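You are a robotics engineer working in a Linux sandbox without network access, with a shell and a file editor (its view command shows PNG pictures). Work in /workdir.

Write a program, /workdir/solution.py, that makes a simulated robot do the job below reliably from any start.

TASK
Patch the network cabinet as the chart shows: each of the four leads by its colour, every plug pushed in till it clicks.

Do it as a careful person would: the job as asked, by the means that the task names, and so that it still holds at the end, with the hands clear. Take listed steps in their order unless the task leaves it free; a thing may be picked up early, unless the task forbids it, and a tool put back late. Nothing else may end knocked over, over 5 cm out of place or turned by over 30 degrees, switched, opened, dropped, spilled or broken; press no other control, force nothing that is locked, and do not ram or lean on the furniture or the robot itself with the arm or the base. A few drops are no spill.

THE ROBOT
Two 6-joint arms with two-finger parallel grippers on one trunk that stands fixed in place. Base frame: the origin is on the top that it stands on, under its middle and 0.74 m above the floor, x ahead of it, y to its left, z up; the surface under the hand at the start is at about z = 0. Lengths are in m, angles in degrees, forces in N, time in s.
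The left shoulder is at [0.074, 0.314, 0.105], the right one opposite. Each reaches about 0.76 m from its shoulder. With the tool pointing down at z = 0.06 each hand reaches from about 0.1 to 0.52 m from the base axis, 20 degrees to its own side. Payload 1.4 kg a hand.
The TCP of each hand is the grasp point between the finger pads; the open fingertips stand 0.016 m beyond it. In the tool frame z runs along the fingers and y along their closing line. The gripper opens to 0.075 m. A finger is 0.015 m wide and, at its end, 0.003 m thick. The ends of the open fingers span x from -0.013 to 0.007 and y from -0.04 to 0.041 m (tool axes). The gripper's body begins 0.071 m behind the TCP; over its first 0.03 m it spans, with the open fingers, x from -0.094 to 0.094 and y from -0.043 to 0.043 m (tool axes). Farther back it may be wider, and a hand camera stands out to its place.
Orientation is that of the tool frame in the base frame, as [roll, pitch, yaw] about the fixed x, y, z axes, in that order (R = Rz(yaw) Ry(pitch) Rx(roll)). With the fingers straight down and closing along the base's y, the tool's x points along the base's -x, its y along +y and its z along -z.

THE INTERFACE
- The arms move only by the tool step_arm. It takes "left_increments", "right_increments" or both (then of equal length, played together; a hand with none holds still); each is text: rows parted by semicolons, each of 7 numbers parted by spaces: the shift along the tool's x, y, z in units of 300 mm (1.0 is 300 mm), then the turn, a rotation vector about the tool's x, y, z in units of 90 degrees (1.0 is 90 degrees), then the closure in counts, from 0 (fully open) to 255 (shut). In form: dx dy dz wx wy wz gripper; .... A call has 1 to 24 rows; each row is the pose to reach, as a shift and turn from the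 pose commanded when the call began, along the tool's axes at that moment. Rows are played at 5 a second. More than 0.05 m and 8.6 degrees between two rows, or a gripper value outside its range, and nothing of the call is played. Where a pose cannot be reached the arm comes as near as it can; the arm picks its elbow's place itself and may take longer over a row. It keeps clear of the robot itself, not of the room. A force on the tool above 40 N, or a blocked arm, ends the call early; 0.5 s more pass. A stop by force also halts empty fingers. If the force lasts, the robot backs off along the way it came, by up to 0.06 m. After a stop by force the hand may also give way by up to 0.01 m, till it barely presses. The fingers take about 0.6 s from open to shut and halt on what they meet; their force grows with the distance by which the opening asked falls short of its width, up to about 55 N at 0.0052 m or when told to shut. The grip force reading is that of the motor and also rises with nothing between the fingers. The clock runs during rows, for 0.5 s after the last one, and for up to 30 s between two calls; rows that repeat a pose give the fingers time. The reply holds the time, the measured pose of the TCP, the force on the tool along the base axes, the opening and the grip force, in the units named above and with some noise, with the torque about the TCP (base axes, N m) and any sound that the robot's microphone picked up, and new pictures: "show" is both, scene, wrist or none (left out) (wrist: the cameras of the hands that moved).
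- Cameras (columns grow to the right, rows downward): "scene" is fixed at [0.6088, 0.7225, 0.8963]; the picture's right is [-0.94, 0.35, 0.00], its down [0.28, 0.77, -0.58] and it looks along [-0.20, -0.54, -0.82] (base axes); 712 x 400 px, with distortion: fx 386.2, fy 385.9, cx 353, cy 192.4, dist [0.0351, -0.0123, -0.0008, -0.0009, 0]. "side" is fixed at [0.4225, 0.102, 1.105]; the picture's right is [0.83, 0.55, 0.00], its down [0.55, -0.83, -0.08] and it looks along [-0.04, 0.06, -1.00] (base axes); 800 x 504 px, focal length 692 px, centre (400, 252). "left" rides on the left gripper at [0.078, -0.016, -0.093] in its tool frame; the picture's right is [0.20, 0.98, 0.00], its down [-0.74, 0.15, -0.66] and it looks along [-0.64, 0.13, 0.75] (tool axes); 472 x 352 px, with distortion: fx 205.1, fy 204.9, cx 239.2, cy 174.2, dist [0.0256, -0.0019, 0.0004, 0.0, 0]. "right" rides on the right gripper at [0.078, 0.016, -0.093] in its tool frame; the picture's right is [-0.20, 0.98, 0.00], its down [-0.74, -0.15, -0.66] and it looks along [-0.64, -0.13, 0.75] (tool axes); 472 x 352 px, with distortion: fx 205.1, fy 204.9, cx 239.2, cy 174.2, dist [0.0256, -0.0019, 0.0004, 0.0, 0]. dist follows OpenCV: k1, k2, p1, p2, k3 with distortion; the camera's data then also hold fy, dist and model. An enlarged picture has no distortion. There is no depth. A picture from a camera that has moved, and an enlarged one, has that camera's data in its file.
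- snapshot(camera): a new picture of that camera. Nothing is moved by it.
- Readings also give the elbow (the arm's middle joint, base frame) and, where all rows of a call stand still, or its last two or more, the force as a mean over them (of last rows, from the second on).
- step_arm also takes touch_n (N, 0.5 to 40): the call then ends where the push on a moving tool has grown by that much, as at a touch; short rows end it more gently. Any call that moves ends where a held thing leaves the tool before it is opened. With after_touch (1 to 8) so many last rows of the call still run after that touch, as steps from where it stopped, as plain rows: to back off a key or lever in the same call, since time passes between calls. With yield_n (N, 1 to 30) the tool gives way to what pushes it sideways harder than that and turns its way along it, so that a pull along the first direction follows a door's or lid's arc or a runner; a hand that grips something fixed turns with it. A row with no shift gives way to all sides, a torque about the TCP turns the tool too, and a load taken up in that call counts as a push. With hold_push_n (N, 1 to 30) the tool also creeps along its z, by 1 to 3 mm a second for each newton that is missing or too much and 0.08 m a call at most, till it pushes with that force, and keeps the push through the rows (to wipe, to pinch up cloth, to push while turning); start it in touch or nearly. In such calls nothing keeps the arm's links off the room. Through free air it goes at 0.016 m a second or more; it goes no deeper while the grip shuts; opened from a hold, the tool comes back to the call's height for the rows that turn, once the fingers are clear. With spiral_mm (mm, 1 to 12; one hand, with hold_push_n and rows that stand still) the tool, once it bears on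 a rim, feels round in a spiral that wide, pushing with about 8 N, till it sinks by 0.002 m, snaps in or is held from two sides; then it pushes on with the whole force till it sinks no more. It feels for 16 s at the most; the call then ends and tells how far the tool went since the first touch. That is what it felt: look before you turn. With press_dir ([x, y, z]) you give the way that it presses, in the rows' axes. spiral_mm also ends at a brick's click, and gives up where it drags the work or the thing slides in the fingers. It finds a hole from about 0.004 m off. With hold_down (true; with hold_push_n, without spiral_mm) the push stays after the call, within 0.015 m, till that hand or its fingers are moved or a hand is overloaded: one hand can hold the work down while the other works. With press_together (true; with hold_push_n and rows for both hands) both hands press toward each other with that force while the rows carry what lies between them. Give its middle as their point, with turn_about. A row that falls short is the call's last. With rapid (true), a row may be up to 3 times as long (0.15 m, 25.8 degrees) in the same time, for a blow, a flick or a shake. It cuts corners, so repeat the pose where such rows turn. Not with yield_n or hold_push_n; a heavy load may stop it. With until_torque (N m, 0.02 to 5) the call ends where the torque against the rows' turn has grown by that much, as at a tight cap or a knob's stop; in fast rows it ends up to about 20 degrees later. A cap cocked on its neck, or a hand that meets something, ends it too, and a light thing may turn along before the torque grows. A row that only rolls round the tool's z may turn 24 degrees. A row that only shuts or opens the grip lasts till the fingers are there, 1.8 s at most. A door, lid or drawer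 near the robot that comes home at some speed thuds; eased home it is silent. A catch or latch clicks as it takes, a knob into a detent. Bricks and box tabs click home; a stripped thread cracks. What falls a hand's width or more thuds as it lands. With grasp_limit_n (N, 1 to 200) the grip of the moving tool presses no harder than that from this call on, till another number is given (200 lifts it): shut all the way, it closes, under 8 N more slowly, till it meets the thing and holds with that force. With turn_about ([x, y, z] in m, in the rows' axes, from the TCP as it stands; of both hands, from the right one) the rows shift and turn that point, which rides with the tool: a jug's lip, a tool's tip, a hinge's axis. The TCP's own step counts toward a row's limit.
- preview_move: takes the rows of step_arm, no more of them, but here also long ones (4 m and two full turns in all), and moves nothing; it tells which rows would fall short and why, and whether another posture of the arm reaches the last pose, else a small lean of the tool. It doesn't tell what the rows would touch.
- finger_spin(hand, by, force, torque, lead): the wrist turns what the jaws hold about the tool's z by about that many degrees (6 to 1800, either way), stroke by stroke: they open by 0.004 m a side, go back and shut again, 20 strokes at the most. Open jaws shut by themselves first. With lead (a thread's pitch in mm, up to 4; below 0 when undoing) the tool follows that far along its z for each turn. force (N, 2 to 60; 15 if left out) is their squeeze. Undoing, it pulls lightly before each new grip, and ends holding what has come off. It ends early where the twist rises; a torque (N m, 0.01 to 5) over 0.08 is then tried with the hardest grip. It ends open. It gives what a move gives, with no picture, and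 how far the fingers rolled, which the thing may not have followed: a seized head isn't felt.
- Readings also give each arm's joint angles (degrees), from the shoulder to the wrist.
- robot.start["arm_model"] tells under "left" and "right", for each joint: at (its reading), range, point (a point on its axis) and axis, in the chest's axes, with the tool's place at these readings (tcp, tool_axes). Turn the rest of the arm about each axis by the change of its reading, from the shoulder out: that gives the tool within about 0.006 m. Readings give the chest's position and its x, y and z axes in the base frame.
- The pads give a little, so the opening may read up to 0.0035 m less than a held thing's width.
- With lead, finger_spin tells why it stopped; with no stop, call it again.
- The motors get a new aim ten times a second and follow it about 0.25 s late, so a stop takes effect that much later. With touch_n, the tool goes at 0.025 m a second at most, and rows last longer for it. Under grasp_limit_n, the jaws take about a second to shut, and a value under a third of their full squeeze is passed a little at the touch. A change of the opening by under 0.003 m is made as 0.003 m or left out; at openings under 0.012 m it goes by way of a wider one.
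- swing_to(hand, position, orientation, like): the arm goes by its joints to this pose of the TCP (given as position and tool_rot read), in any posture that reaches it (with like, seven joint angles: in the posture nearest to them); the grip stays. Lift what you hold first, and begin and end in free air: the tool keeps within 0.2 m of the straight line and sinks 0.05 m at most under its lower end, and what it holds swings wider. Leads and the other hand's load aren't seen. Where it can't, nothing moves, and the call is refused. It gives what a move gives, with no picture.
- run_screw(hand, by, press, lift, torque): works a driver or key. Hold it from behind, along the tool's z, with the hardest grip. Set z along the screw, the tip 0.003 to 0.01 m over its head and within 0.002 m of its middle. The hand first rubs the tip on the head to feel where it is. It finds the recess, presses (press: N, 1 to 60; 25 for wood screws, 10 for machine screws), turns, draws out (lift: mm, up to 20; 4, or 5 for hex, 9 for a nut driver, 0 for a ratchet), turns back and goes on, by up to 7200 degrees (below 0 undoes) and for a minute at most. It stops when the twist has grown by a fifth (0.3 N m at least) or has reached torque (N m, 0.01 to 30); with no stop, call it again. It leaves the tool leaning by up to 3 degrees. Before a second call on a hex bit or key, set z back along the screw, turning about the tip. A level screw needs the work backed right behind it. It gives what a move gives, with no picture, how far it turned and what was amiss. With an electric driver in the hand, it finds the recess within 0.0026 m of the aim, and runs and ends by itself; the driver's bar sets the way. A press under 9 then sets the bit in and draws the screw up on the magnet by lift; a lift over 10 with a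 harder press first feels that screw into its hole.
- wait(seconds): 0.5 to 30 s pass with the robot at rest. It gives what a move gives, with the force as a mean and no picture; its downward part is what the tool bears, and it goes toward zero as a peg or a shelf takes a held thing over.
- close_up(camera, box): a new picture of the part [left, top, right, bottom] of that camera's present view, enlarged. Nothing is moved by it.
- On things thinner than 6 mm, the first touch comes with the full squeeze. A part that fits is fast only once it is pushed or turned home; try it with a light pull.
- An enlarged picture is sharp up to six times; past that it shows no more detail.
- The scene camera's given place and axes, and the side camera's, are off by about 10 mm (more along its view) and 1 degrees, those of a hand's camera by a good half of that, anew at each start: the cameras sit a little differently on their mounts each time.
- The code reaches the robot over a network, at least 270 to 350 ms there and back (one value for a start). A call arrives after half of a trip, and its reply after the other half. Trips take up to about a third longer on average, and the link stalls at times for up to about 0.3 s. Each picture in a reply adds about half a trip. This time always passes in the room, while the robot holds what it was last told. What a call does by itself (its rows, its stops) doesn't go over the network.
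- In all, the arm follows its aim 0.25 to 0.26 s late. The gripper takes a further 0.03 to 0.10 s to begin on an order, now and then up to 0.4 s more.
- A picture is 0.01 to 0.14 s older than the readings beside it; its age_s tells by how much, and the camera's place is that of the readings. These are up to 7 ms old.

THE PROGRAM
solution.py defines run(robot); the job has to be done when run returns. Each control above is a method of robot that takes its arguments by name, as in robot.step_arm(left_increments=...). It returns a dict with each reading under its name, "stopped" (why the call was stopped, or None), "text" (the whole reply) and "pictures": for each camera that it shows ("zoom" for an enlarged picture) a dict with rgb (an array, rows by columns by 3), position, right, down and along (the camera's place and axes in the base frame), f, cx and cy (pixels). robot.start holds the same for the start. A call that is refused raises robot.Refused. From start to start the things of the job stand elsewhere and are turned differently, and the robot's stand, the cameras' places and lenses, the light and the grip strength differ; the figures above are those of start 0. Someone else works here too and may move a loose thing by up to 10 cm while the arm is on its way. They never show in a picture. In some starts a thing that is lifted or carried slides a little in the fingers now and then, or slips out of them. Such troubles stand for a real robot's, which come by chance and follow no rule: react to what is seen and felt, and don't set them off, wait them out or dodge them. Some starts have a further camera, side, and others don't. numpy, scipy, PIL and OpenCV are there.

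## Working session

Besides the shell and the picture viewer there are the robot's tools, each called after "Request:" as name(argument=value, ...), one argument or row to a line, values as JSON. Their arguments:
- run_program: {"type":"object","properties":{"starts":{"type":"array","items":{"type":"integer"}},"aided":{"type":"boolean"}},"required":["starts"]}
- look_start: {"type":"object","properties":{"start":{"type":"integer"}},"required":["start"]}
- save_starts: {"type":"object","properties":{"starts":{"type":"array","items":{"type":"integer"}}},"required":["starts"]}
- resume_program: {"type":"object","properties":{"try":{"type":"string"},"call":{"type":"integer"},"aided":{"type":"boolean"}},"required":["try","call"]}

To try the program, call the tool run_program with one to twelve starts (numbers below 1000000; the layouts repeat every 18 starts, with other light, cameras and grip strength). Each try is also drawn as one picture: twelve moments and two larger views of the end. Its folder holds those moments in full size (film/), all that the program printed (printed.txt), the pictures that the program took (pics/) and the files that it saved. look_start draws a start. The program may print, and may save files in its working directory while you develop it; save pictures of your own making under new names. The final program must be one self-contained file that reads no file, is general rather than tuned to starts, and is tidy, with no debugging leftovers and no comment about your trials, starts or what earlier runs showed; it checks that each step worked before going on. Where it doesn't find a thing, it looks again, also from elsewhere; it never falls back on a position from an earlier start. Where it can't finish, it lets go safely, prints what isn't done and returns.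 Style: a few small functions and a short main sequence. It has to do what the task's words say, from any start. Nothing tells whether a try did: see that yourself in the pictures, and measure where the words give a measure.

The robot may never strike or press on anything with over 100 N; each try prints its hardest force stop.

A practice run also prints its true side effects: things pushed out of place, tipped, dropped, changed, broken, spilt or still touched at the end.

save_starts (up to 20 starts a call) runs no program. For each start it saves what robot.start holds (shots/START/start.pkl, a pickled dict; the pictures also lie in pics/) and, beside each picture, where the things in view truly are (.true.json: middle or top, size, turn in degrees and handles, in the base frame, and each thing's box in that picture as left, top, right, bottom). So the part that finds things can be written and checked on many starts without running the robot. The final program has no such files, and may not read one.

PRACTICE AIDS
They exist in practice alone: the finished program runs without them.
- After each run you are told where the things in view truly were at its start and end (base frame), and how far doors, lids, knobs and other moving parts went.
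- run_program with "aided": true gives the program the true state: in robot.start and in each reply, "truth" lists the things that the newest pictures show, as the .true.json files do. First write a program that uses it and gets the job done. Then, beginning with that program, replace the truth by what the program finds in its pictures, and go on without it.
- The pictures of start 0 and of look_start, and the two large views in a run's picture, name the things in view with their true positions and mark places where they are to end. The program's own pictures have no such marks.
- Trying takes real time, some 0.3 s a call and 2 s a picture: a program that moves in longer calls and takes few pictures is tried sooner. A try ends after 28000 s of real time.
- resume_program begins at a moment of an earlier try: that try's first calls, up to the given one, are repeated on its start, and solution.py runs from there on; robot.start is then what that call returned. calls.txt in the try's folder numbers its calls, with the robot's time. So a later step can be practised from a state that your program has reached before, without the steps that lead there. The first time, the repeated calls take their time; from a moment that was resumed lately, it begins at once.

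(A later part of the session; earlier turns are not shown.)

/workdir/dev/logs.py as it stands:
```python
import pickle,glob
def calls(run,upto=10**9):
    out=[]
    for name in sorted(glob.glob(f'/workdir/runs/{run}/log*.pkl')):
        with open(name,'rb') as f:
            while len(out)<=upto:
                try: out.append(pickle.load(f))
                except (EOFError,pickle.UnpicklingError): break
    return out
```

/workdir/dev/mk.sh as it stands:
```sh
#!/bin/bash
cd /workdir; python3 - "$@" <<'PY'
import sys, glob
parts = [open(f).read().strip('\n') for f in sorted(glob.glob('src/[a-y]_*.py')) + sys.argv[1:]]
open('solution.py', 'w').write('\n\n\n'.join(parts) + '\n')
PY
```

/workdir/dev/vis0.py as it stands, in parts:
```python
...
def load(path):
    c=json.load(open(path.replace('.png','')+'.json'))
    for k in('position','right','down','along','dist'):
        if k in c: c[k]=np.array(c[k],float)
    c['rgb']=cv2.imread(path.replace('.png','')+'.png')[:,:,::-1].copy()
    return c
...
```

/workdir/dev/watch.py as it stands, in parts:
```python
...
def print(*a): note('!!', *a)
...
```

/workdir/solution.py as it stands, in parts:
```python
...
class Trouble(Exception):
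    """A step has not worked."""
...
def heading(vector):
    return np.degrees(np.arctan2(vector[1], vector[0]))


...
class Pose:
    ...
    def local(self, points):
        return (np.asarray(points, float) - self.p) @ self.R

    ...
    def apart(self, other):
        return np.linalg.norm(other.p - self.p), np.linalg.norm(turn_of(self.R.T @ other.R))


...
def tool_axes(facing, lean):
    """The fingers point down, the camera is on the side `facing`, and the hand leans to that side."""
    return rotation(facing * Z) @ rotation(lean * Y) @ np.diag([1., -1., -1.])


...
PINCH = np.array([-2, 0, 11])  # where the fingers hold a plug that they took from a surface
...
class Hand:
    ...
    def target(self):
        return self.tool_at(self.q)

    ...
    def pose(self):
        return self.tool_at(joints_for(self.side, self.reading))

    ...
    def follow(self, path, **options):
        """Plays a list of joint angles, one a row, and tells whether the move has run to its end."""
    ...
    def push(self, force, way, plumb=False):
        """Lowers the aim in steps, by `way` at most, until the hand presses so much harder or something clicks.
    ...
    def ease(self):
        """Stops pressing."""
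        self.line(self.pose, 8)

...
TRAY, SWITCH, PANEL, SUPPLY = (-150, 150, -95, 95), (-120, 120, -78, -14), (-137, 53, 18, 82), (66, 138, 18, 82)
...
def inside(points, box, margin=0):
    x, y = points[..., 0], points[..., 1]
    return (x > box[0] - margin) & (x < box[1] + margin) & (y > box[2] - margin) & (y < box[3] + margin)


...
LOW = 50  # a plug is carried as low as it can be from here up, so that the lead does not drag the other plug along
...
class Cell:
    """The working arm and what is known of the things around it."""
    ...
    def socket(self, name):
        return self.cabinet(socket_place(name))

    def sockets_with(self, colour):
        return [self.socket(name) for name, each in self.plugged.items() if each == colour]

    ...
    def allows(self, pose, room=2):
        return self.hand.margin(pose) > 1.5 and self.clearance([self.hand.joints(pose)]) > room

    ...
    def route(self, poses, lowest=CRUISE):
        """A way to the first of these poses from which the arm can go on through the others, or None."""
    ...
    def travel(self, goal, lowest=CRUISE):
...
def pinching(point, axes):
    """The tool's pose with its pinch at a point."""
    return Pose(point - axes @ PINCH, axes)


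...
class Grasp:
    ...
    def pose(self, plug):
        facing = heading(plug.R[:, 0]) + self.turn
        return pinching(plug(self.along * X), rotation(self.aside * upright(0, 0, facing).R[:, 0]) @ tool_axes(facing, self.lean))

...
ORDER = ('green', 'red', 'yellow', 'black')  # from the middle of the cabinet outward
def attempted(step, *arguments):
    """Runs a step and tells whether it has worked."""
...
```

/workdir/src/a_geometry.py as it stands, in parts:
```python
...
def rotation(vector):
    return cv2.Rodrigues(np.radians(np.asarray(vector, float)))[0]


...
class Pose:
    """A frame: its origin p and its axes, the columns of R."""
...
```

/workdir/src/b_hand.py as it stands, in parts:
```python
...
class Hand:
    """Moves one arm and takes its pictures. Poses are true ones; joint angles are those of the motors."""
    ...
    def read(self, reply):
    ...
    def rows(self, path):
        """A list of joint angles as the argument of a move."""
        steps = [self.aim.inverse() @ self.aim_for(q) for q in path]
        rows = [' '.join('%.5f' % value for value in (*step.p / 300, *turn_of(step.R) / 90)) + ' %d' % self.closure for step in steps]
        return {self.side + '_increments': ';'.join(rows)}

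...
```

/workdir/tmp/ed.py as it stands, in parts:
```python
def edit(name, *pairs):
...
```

View /workdir/tmp/m.png

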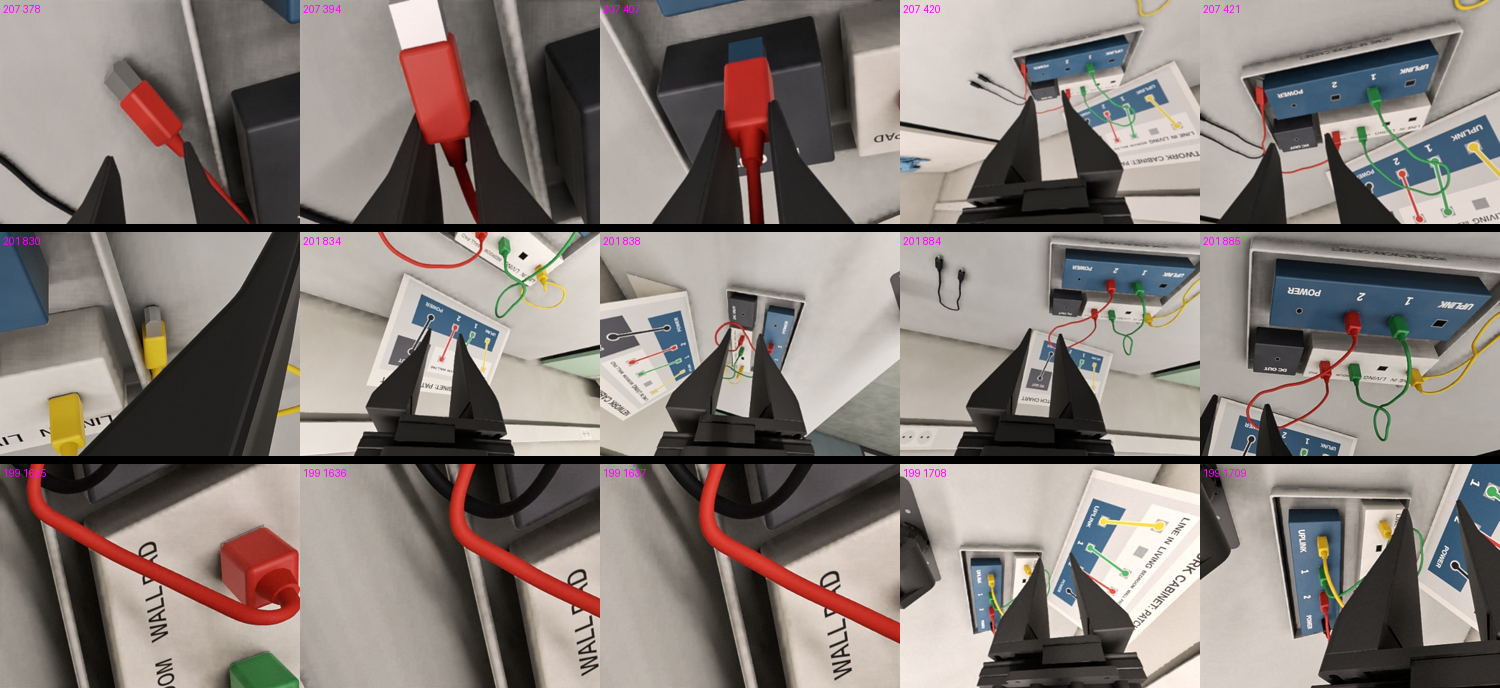

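```bash
cd /workdir; for d in runs/065_start*; do tail -1 $d/calls.txt | awk '{printf "%s/%s ",$1,$2}'; done; echo; cat dev/hook.py | head -70; ls runs/071_start186 runs/071_start193; sed -n 200,206p runs/071_start193/printed.txt | cut -c1-260; cat tmp/ed.py; cat tmp/q3.py; grep -n "def survey" -A40 src/g_survey.py; grep -n "^def inside" -A5 src/*.py; grep -n "^TRAY\|TRAY *=" src/*.py; ls shots | head -3
```

```text
753/875.5 727/850.5 1235/1466.3 1667/1818.0 650/766.2 1075/1282.9 673/805.1 809/954.9 743/891.6 932/1115.1 795/971.6 1143/1395.7 
# ---- development hooks
import pickle, time, traceback
np.set_printoptions(suppress=True, precision=1, linewidth=250)
class Spy:
    def __init__(s, robot):
        s.r = robot; s.start = robot.start; s.Refused = robot.Refused; s.n = 0; s.k = 0; s.last = robot.start; s.f = open('log.pkl', 'wb')
        pickle.dump(('start', {}, robot.start), s.f)
    def __getattr__(s, name):
        def call(**kw):
            o = getattr(s.r, name)(**kw); s.n += 1; s.last = o
            if s.f.tell() > 30e6: s.f.close(); s.k += 1; s.f = open('log%02d.pkl' % s.k, 'wb')
            pickle.dump((name, kw, o), s.f); s.f.flush()
            return o
        return call
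runs/071_start193:
cal.pkl
calls.txt
cell.pkl
film
film.png
log.pkl
log01.pkl
log02.pkl
log03.pkl
log04.pkl
log05.pkl
log06.pkl
notes.txt
pics
printed.txt
solution.py
def edit(name, *pairs):
    path='/workdir/'+(name if '/' in name else 'src/'+name+'.py');s=open(path).read()
    for a,b in zip(pairs[::2],pairs[1::2]):
        if isinstance(a,tuple):
            i=s.index(a[0]);j=s.index(a[1],i+1) if a[1] else len(s);s=s[:i]+b+s[j:]
        else:
            assert s.count(a)==1,(name,s.count(a),a);s=s.replace(a,b)
    open(path,'w').write(s)
"""q3.py run a b: believed plug tip relative to the nearest socket (ahead, side, up), lean, force"""
import sys,pickle,types,re;sys.path[:0]=['/workdir/dev','/workdir/tmp']
from logs import calls
import glob
G={};exec(''.join(open(f).read() for f in sorted(glob.glob('/workdir/src/[a-y]_*.py'))),G);globals().update(G)
np.set_printoptions(suppress=True,precision=1,linewidth=200)
run,a,b=sys.argv[1],int(sys.argv[2]),int(sys.argv[3]);cal=sys.argv[4] if len(sys.argv)>4 else run
L=calls(run,b+1);side=pickle.load(open(f'/workdir/runs/{cal}/cell.pkl','rb'))[0]
h=Hand(types.SimpleNamespace(start=calls(cal,0)[0][2]),side)
h.offsets,mp,mR,cp,cR,bp,bR=pickle.load(open(f'/workdir/runs/{cal}/cal.pkl','rb'));h.base=Pose(bp,bR);C=Pose(cp,cR)
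for l in open(f'/workdir/runs/{run}/notes.txt'):
    m=re.match(r'(\d+) +held \[(.*?)\] (\S+)',l)
    if m and int(m[1])<=a: p=np.array(m[2].split(),float);an=np.radians(float(m[3]))
    m=re.match(r'(\d+) (green|red|yellow|black) (.*)',l)
    if m and int(m[1])<=a: col,name=m[2],m[3]
tip=p+plug_parts(col)[2][:,0].max()*np.array([np.sin(an),0,np.cos(an)]);F=None;out=[]
for i in range(a,min(b,len(L))):
    n,kw,o=L[i]
    if n in('step_arm','swing_to'):
        h.read(o)
        if F is None: ah=level(h.pose.R[:,0]);F=np.column_stack([ah,np.cross(Z,ah),Z])
        t=(h.pose(tip)-C(socket_place(name)))@F;f=h.force@F
        out.append('%d %.1f,%.1f,%.1f L%.0f F%.0f,%.0f,%.0f%s'%(i,*t,np.degrees(np.arcsin(-ah@h.pose.R[:,2])),*f,(' g%d'%kw['grasp_limit_n'] if 'grasp_limit_n' in kw else '')+(' '+str(o['heard'])[:12] if o.get('heard') else '')+' STOP'*bool(o['stopped'])))
print(run,col,name,' | '.join(out))
93:def survey(robot):
94-    """Gives the cell and the sockets for each lead."""
95-    hands = [Hand(robot, side) for side in SHOULDER]
96-    for hand in hands:
97-        draw_in(hand)
98-    hand, (cabinet, view, sockets) = choose_hand(hands)
99-    cell = Cell(hand, calibrate(hand, cabinet, [(view, sockets)])[0])
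100-    plan = study_chart(cell)
101-    measure_arm(cell, [(view, sockets)])
102-    return cell, plan
src/c_cabinet.py:27:def inside(points, box, margin=0):
src/c_cabinet.py-28-    x, y = points[..., 0], points[..., 1]
src/c_cabinet.py-29-    return (x > box[0] - margin) & (x < box[1] + margin) & (y > box[2] - margin) & (y < box[3] + margin)
src/c_cabinet.py-30-
src/c_cabinet.py-31-
src/c_cabinet.py-32-def guess_cabinet(view):
src/c_cabinet.py:4:TRAY, SWITCH, PANEL, SUPPLY = (-150, 150, -95, 95), (-120, 120, -78, -14), (-137, 53, 18, 82), (66, 138, 18, 82)
src/j_plug_in.py:6:STRAY = 5  # the calibrated arm is off by no more than this
0
1
10
ls: cannot access 'runs/071_start186': No such file or directory
```

```bash
cd /workdir; cat > tmp/lag.py <<'E'
import sys,pickle,types,re,glob;sys.path[:0]=['/workdir/dev','/workdir/tmp']
from logs import calls
G={};exec(''.join(open(f).read() for f in sorted(glob.glob('/workdir/src/[a-y]_*.py'))),G);globals().update(G)
np.set_printoptions(suppress=True,precision=1,linewidth=200)
run=sys.argv[1];L=calls(run,900);side=pickle.load(open(f'/workdir/runs/{run}/cell.pkl','rb'))[0]
h=Hand(types.SimpleNamespace(start=L[0][2]),side);aim=h.reading;out=[]
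for i,(n,kw,o) in enumerate(L):
    if n=='swing_to' and kw['hand']==side:
        r,p,y=kw['orientation'];aim=Pose(1000*np.array(kw['position']),rotation(y*Z)@rotation(p*Y)@rotation(r*X))
    if n=='step_arm' and side+'_increments' in kw:
        h.read(o);rows=kw[side+'_increments'].split(';');v=np.array(rows[-1].split(),float)
        aim=aim@Pose(300*v[:3],rotation(90*v[3:6]))
        if o['stopped'] or 'as far as the arm can' in o['text']: aim=h.reading;continue
        if len(rows)>=3 and v[6]==255 and h.reading.p[2]>75: out.append((np.linalg.norm((aim.p-h.reading.p)[:2]),np.linalg.norm(h.force[:2])))
a=np.array(out);print(run,len(a),'lag',np.percentile(a[:,0],[50,90,100]),'force',np.percentile(a[:,1],[50,90,100]))
E
for r in $(ls -d runs/071_start* runs/072_start* | head -8); do timeout 25 python3 tmp/lag.py $(basename $r) 2>&1 | tail -1 & done; wait
```

```text
071_start181 42 lag [1.4 2.4 4. ] force [1.5 3.3 4.8]
071_start183 48 lag [1.3 2.4 3.9] force [2.1 4.9 6.2]
071_start182 52 lag [ 1.3  2.3 13.2] force [2.8 5.5 7.5]
071_start189 54 lag [1.8 3.4 4.1] force [2.6 6.5 6.9]
071_start185 60 lag [1.3 2.4 4.1] force [3.8 6.1 6.8]
071_start188 48 lag [1.  2.8 4.4] force [1.8 4.7 6.8]
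071_start187 47 lag [1.5 2.9 3.7] force [2.1 4.8 6.5]
071_start180 48 lag [1.1 1.8 2.4] force [3.5 5.6 6.3]
```

```bash
cd /workdir/tmp; cat > e99.py <<'E'
from ed import edit
edit('i_handle',
"OPEN = 28  #", "TAUT = 8  # a hand that is held back sideways by more than this pulls on something\nOPEN = 28  #",
"def lay_down(cell, colour, axes, nose, height=8):",
'''def goes_taut(cell, way):
    """Carries a lead along a way step by step. Where it goes taut, the hand stops and gives way; over the tray it pulls harder first."""
    hand = cell.hand
    for q in way:
        if not hand.follow([q]):
            raise Trouble('the arm was stopped on its way')
        over_tray = inside(cell.cabinet.local(hand.pose(PINCH)), TRAY, 15)
        if np.linalg.norm((hand.target.p - hand.pose.p)[:2]) > TAUT * (2.5 if over_tray else 1):
            hand.ease()
            return True
    return False


def lay_down(cell, colour, axes, nose, height=8):''',
("        if cell.route([goal + 20 * Z, goal, goal @", "            cell.last_seen[colour] = goal(PINCH)"),
'''        way = cell.route([goal + 20 * Z, goal, goal @ Pose(-45 * Z), again, again + 60 * Z], LOW - 15)
        if way:
            if cell.sockets_with(colour) and goes_taut(cell, way):
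                goal = hand.target + (goal.p[2] - hand.target.p[2]) * Z
            else:
                cell.travel(goal + 20 * Z, LOW - 15)
            if cell.allows(goal, -5):
                hand.push(12, hand.target.p[2] - goal.p[2])
''',
'''                     if hand.target.apart(pose)[0] > 45 and cell.allows(pose, 10) and cell.route([pose], LOW))''',
'''                     if all(np.linalg.norm((pose.p - each)[:2]) < 190 for each in cell.sockets_with(self.colour))
                     and hand.target.apart(pose)[0] > 45 and cell.allows(pose, 10) and cell.route([pose], LOW))''')
edit('y_main',
"from the middle of the cabinet outward\n", "from the middle of the cabinet outward\nPATIENCE = 24  # after so many failed attempts it gives up\n",
"            cell.cabinet = found\n", "            cell.cabinet = found\n    if score > .5 and guess.apart(cell.cabinet)[0] > 25:\n        raise Trouble('the cabinet is not seen where it is thought to be')\n",
"    wanted = {name: colour for colour in ORDER for name in plan[colour]}\n", "    wanted, failures = {name: colour for colour in ORDER for name in plan[colour]}, 0\n",
"and not attempted(connect, cell, wanted[name], name):\n", "and failures < PATIENCE and not attempted(connect, cell, wanted[name], name):\n                failures += 1\n")
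E
python3 e99.py; cd ..; dev/mk.sh && python3 tmp/lint.py; cat > tmp/mock.py <<'E'
import sys,pickle;sys.path[:0]=['/workdir']
from solution import *
np.set_printoptions(suppress=True,precision=0)
run='/workdir/runs/071_start180/';start=pickle.load(open(run+'log.pkl','rb'))[2];side=pickle.load(open(run+'cell.pkl','rb'))[0]
_,mp,mR,cp,cR,bp,bR=pickle.load(open(run+'cal.pkl','rb'))
class Fake:
    Refused=KeyError
    def __init__(s): s.start=start;s.n=0;s.worst=0;s.anchor=None
    def preview_move(s,**k): return {'text':''}
    def step_arm(s,**k):
        v=np.array(k[side+'_increments'].split(';')[-1].split(),float);s.aim=s.aim@Pose(300*v[:3],rotation(90*v[3:6]));s.n+=1
        p,R=s.aim.p.copy(),s.aim.R
        if s.anchor is not None:
            d=(p-s.anchor)*(1,1,0);over=max(np.linalg.norm(d)-s.length,0);p-=over*d/np.linalg.norm(d);s.worst=max(s.worst,over)
        s.low=min(s.low,p[2])
        return {'text':'','stopped':None,side+'_position':p/1000,side+'_tool_rot':(heading(R[2,[2,1]]),-np.degrees(np.arcsin(R[2,0])),heading(R[:,0])),side+'_finger_gap':.013,side+'_grip_force':50,side+'_contact_force':(0,0,0)}
for name,length in (('WALL PAD',400),('WALL PAD',160),('LINE IN',70),(None,400)):
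    r=Fake();r.low=999;h=Hand(r,side);r.aim=h.aim;c=Cell(h,Pose(cp,cR));h.closure=255
    u=-175 if name=='LINE IN' else 100
    c.travel(pinching(c.cabinet((u,20,90)),tool_axes(c.front,0)),LOW);c.last_seen['red']=c.cabinet((np.sign(u)*240,20,0));r.n=0
    if name: c.plugged[name]='red';r.anchor,r.length=c.socket(name),length
    lay_down(c,'red',tool_axes(0,-20),0,26)
    print(name,length,'calls',r.n,'worst pull %.0f'%r.worst,'lowest %.0f'%r.low,'laid',c.cabinet.local(c.last_seen['red']))
E
timeout 40 python3 tmp/mock.py; diff bak/solution_073.py solution.py; awk 'length>140' solution.py | wc -l
```

```text
undefined set() unused {'run'}
1204a1205
> TAUT = 8  # a hand that is held back sideways by more than this pulls on something
1394a1396,1408
> def goes_taut(cell, way):
>     """Carries a lead along a way step by step. Where it goes taut, the hand stops and gives way; over the tray it pulls harder first."""
>     hand = cell.hand
>     for q in way:
>         if not hand.follow([q]):
>             raise Trouble('the arm was stopped on its way')
>         over_tray = inside(cell.cabinet.local(hand.pose(PINCH)), TRAY, 15)
>         if np.linalg.norm((hand.target.p - hand.pose.p)[:2]) > TAUT * (2.5 if over_tray else 1):
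>             hand.ease()
>             return True
>     return False
> 
> 
1412,1414c1426,1433
<         if cell.route([goal + 20 * Z, goal, goal @ Pose(-45 * Z), again, again + 60 * Z], LOW - 15):
<             cell.travel(goal + 20 * Z, LOW - 15)
<             hand.push(12, 20)
---
>         way = cell.route([goal + 20 * Z, goal, goal @ Pose(-45 * Z), again, again + 60 * Z], LOW - 15)
>         if way:
>             if cell.sockets_with(colour) and goes_taut(cell, way):
>                 goal = hand.target + (goal.p[2] - hand.target.p[2]) * Z
>             else:
>                 cell.travel(goal + 20 * Z, LOW - 15)
>             if cell.allows(goal, -5):
>                 hand.push(12, hand.target.p[2] - goal.p[2])
1437c1456,1457
<                      if hand.target.apart(pose)[0] > 45 and cell.allows(pose, 10) and cell.route([pose], LOW))
---
>                      if all(np.linalg.norm((pose.p - each)[:2]) < 190 for each in cell.sockets_with(self.colour))
>                      and hand.target.apart(pose)[0] > 45 and cell.allows(pose, 10) and cell.route([pose], LOW))
1672a1693
> PATIENCE = 24  # after so many failed attempts it gives up
1715a1737,1738
>     if score > .5 and guess.apart(cell.cabinet)[0] > 25:
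>         raise Trouble('the cabinet is not seen where it is thought to be')
1737c1760
<     wanted = {name: colour for colour in ORDER for name in plan[colour]}
---
>     wanted, failures = {name: colour for colour in ORDER for name in plan[colour]}, 0
1740c1763,1764
<             if name not in cell.plugged and not attempted(connect, cell, wanted[name], name):
---
>             if name not in cell.plugged and failures < PATIENCE and not attempted(connect, cell, wanted[name], name):
>                 failures += 1
5
Traceback (most recent call last):
  File "/workdir/tmp/mock.py", line 22, in <module>
    lay_down(c,'red',tool_axes(0,-20),0,26)
    ~~~~~~~~^^^^^^^^^^^^^^^^^^^^^^^^^^^^^^^
  File "/workdir/solution.py", line 1415, in lay_down
    covered, options = litter(cell), []
                       ~~~~~~^^^^^^
  File "/workdir/solution.py", line 1133, in litter
    shades = [colour_map(view, colour) * ~view.gripper() for colour in COLOURS]
              ~~~~~~~~~~^^^^^^^^^^^^^^
  File "/workdir/solution.py", line 603, in colour_map
    red, green, blue = np.moveaxis(balanced(view), -1, 0)
                                   ~~~~~~~~^^^^^^
  File "/workdir/solution.py", line 413, in balanced
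    rgb = view.rgb.astype(np.float32)
          ^^^^^^^^
AttributeError: 'NoneType' object has no attribute 'rgb'
```

```bash
cd /workdir; sed -i 's/h.closure=255/h.closure=255;c.view=h.views[0]/' tmp/mock.py; timeout 40 python3 tmp/mock.py; cp solution.py bak/solution_074.py; grep -n "open(\|pickle\|truth\|sleep" solution.py | head
```

```text
WALL PAD 400 calls 19 worst pull 0 lowest 37 laid [220.   0.   0.]
WALL PAD 160 calls 19 worst pull 15 lowest 37 laid [181.   9.   0.]
LINE IN 70 calls 17 worst pull 16 lowest 37 laid [-169.    6.    0.]
None 400 calls 9 worst pull 0 lowest 37 laid [260.   0.   0.]
```

Request:
run_program(
  starts=[210,211],
)

```text
start 210: the program ran to its end; ended at 816 s after 727 calls; force stops 0; side effects: none; picture: runs/074_start210/film.png
truly, at the start (base frame, m): yellow lead middle [0.356, 0.122, 0.003]; yellow plug middle [0.278, 0.046, 0.006], turned -37.0 degrees; yellow plug middle [0.313, 0.02, 0.006], turned -37.0 degrees; green lead middle [0.226, 0.023, 0.003]; green plug middle [0.142, -0.034, 0.006], turned -61.0 degrees; green plug middle [0.164, -0.072, 0.006], turned -61.0 degrees; red lead middle [0.599, -0.215, 0.003]; red plug middle [0.556, -0.317, 0.006], turned -9.0 degrees; red plug middle [0.599, -0.324, 0.006], turned -9.0 degrees; black lead middle [0.627, -0.359, 0.003]; black plug middle [0.533, -0.414, 0.006], turned -45.0 degrees; black plug middle [0.564, -0.445, 0.006], turned -45.0 degrees; patch chart middle [0.572, 0.086, 0.133], turned -58.0 degrees; network cabinet middle [0.386, -0.184, 0.021], turned -48.0 degrees
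truly, at the end (base frame, m): yellow lead middle [0.322, -0.089, 0.156]; yellow plug middle [0.297, -0.143, 0.055], turned -48.0 degrees; yellow plug middle [0.346, -0.071, 0.055], turned -48.0 degrees; green lead middle [0.321, -0.161, 0.069]; green plug middle [0.334, -0.185, 0.055], turned -48.0 degrees; green plug middle [0.406, -0.139, 0.055], turned -47.0 degrees; red lead middle [0.428, -0.207, 0.154]; red plug middle [0.437, -0.173, 0.055], turned -49.0 degrees; red plug middle [0.37, -0.226, 0.055], turned -48.0 degrees; black lead middle [0.465, -0.241, 0.153]; black plug middle [0.487, -0.229, 0.057], turned -48.0 degrees; black plug middle [0.414, -0.274, 0.057], turned 41.0 degrees; network cabinet middle [0.387, -0.184, 0.021], turned -48.0 degrees
All four leads are patched.

start 211: the program ran to its end; ended at 1100 s after 927 calls; force stops 0; side effects: none; picture: runs/074_start211/film.png
truly, at the start (base frame, m): yellow lead middle [0.411, 0.289, 0.005]; yellow plug middle [0.32, 0.359, 0.006], turned -116.0 degrees; yellow plug middle [0.307, 0.312, 0.006], turned -121.0 degrees; green lead middle [0.404, 0.336, 0.003]; green plug middle [0.403, 0.444, 0.006], turned -164.0 degrees; green plug middle [0.36, 0.438, 0.006], turned -170.0 degrees; red lead middle [0.123, -0.012, 0.003]; red plug middle [0.085, 0.091, 0.006], turned -148.0 degrees; red plug middle [0.048, 0.068, 0.006], turned -148.0 degrees; black lead middle [0.194, -0.198, 0.003]; black plug middle [0.122, -0.117, 0.006], turned -127.0 degrees; black plug middle [0.096, -0.152, 0.006], turned -127.0 degrees; network cabinet middle [0.308, 0.108, 0.021], turned -135.0 degrees; patch chart middle [0.577, 0.011, 0.133], turned -136.0 degrees
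truly, at the end (base frame, m): yellow lead middle [0.415, 0.196, 0.068]; yellow plug middle [0.419, 0.156, 0.055], turned -135.0 degrees; yellow plug middle [0.343, 0.201, 0.055], turned 45.0 degrees; green lead middle [0.382, 0.115, 0.077]; green plug middle [0.305, 0.161, 0.055], turned -134.0 degrees; green plug middle [0.354, 0.091, 0.055], turned -133.0 degrees; red lead middle [0.283, 0.078, 0.137]; red plug middle [0.322, 0.059, 0.055], turned -136.0 degrees; red plug middle [0.266, 0.123, 0.055], turned -135.0 degrees; black lead middle [0.254, 0.03, 0.154]; black plug middle [0.269, 0.006, 0.057], turned -134.0 degrees; black plug middle [0.22, 0.076, 0.057], turned -45.0 degrees; network cabinet middle [0.308, 0.108, 0.021], turned -135.0 degrees; patch chart middle [0.577, 0.011, 0.133], turned -136.0 degrees
connect: the plug is gone or cannot be reached
connect: the plug has slid too far between the fingers
All four leads are patched.
```

```bash
cd /workdir; cmp solution.py runs/074_start210/solution.py && echo same; python3 -c "
from PIL import Image
rs=['073_start%d'%s for s in (202,203,204,205,206,208,209)]+['074_start210','074_start211']
M=Image.new('RGB',(1920,1080))
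import glob
for k,r in enumerate(rs):
    im=Image.open('runs/%s/film.png'%r).crop((0,620,640,980)); M.paste(im,(640*(k%3),360*(k//3)))
M.save('tmp/m.png')"; ls runs/074_start211/film | tail -4
```

```text
same
08_663s.png
09_775s.png
10_958s.png
11_1100s.png
```

View /workdir/tmp/m.png

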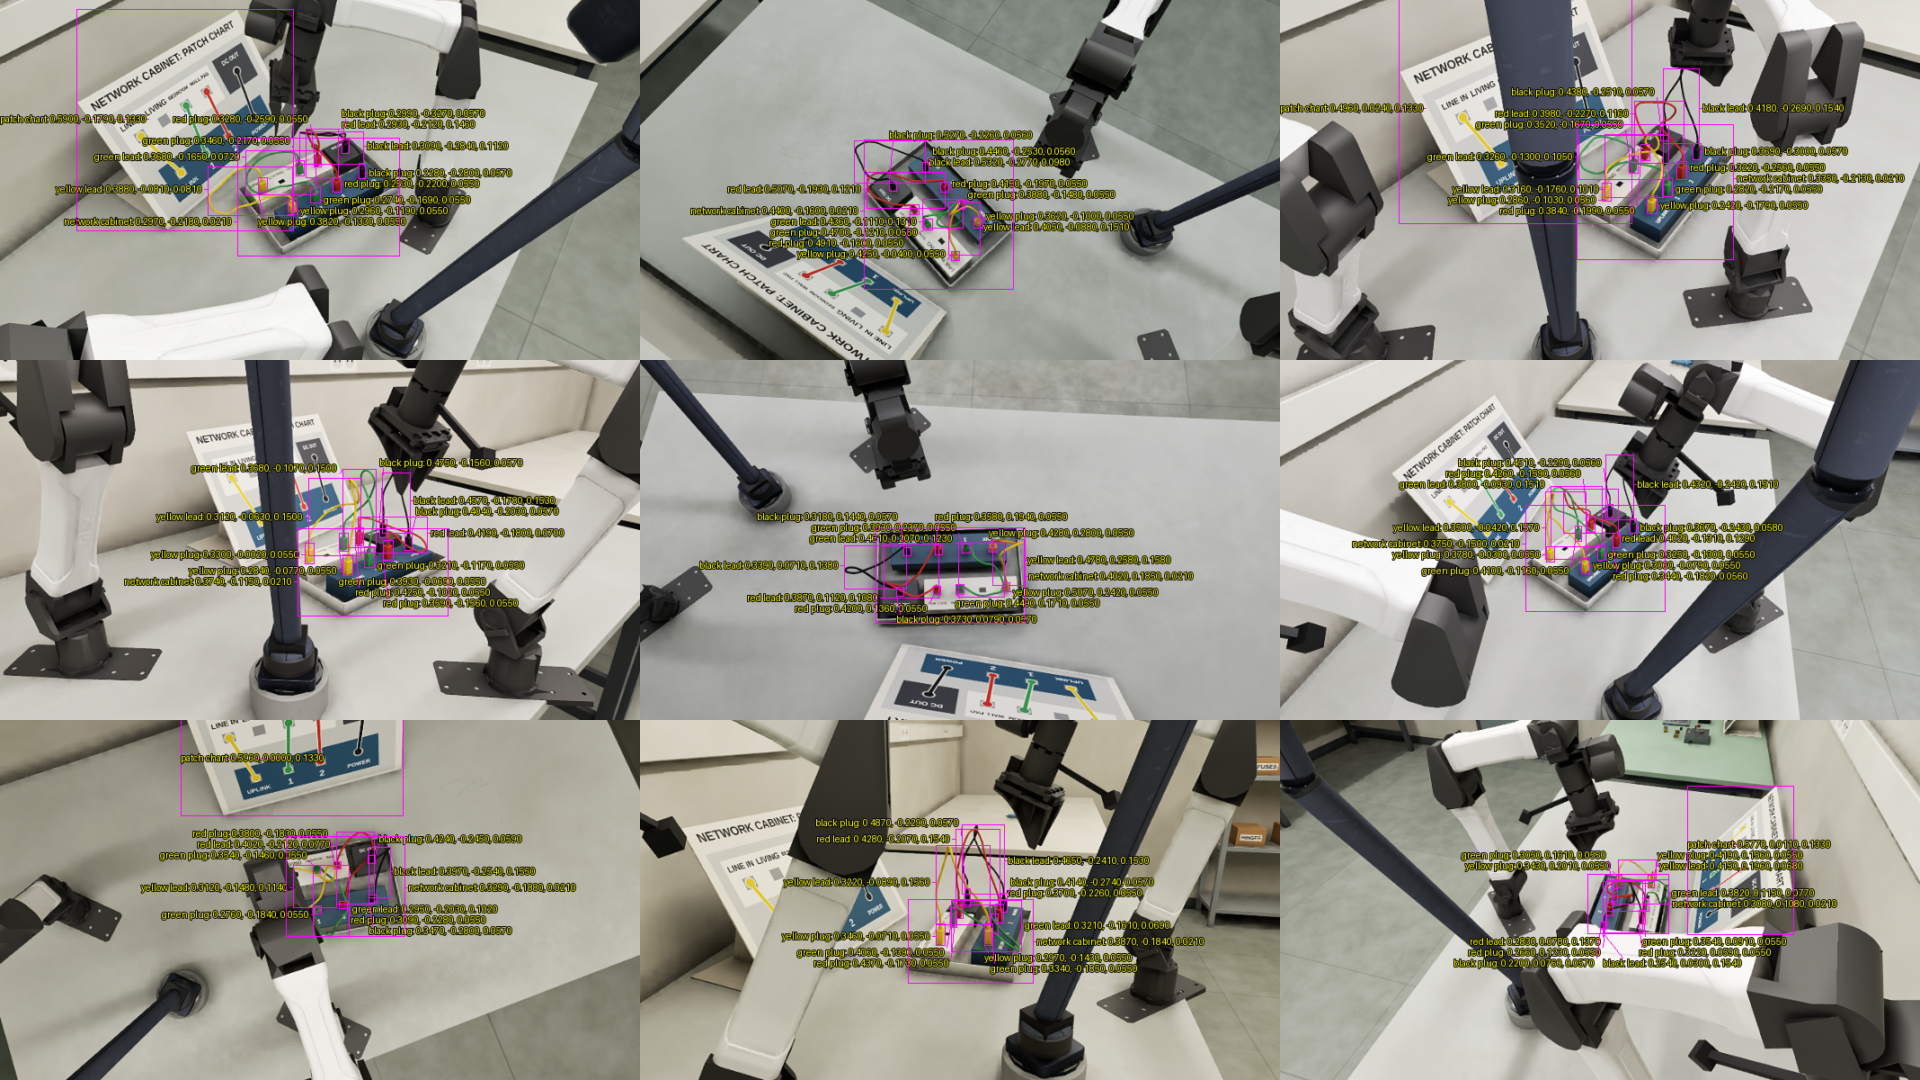

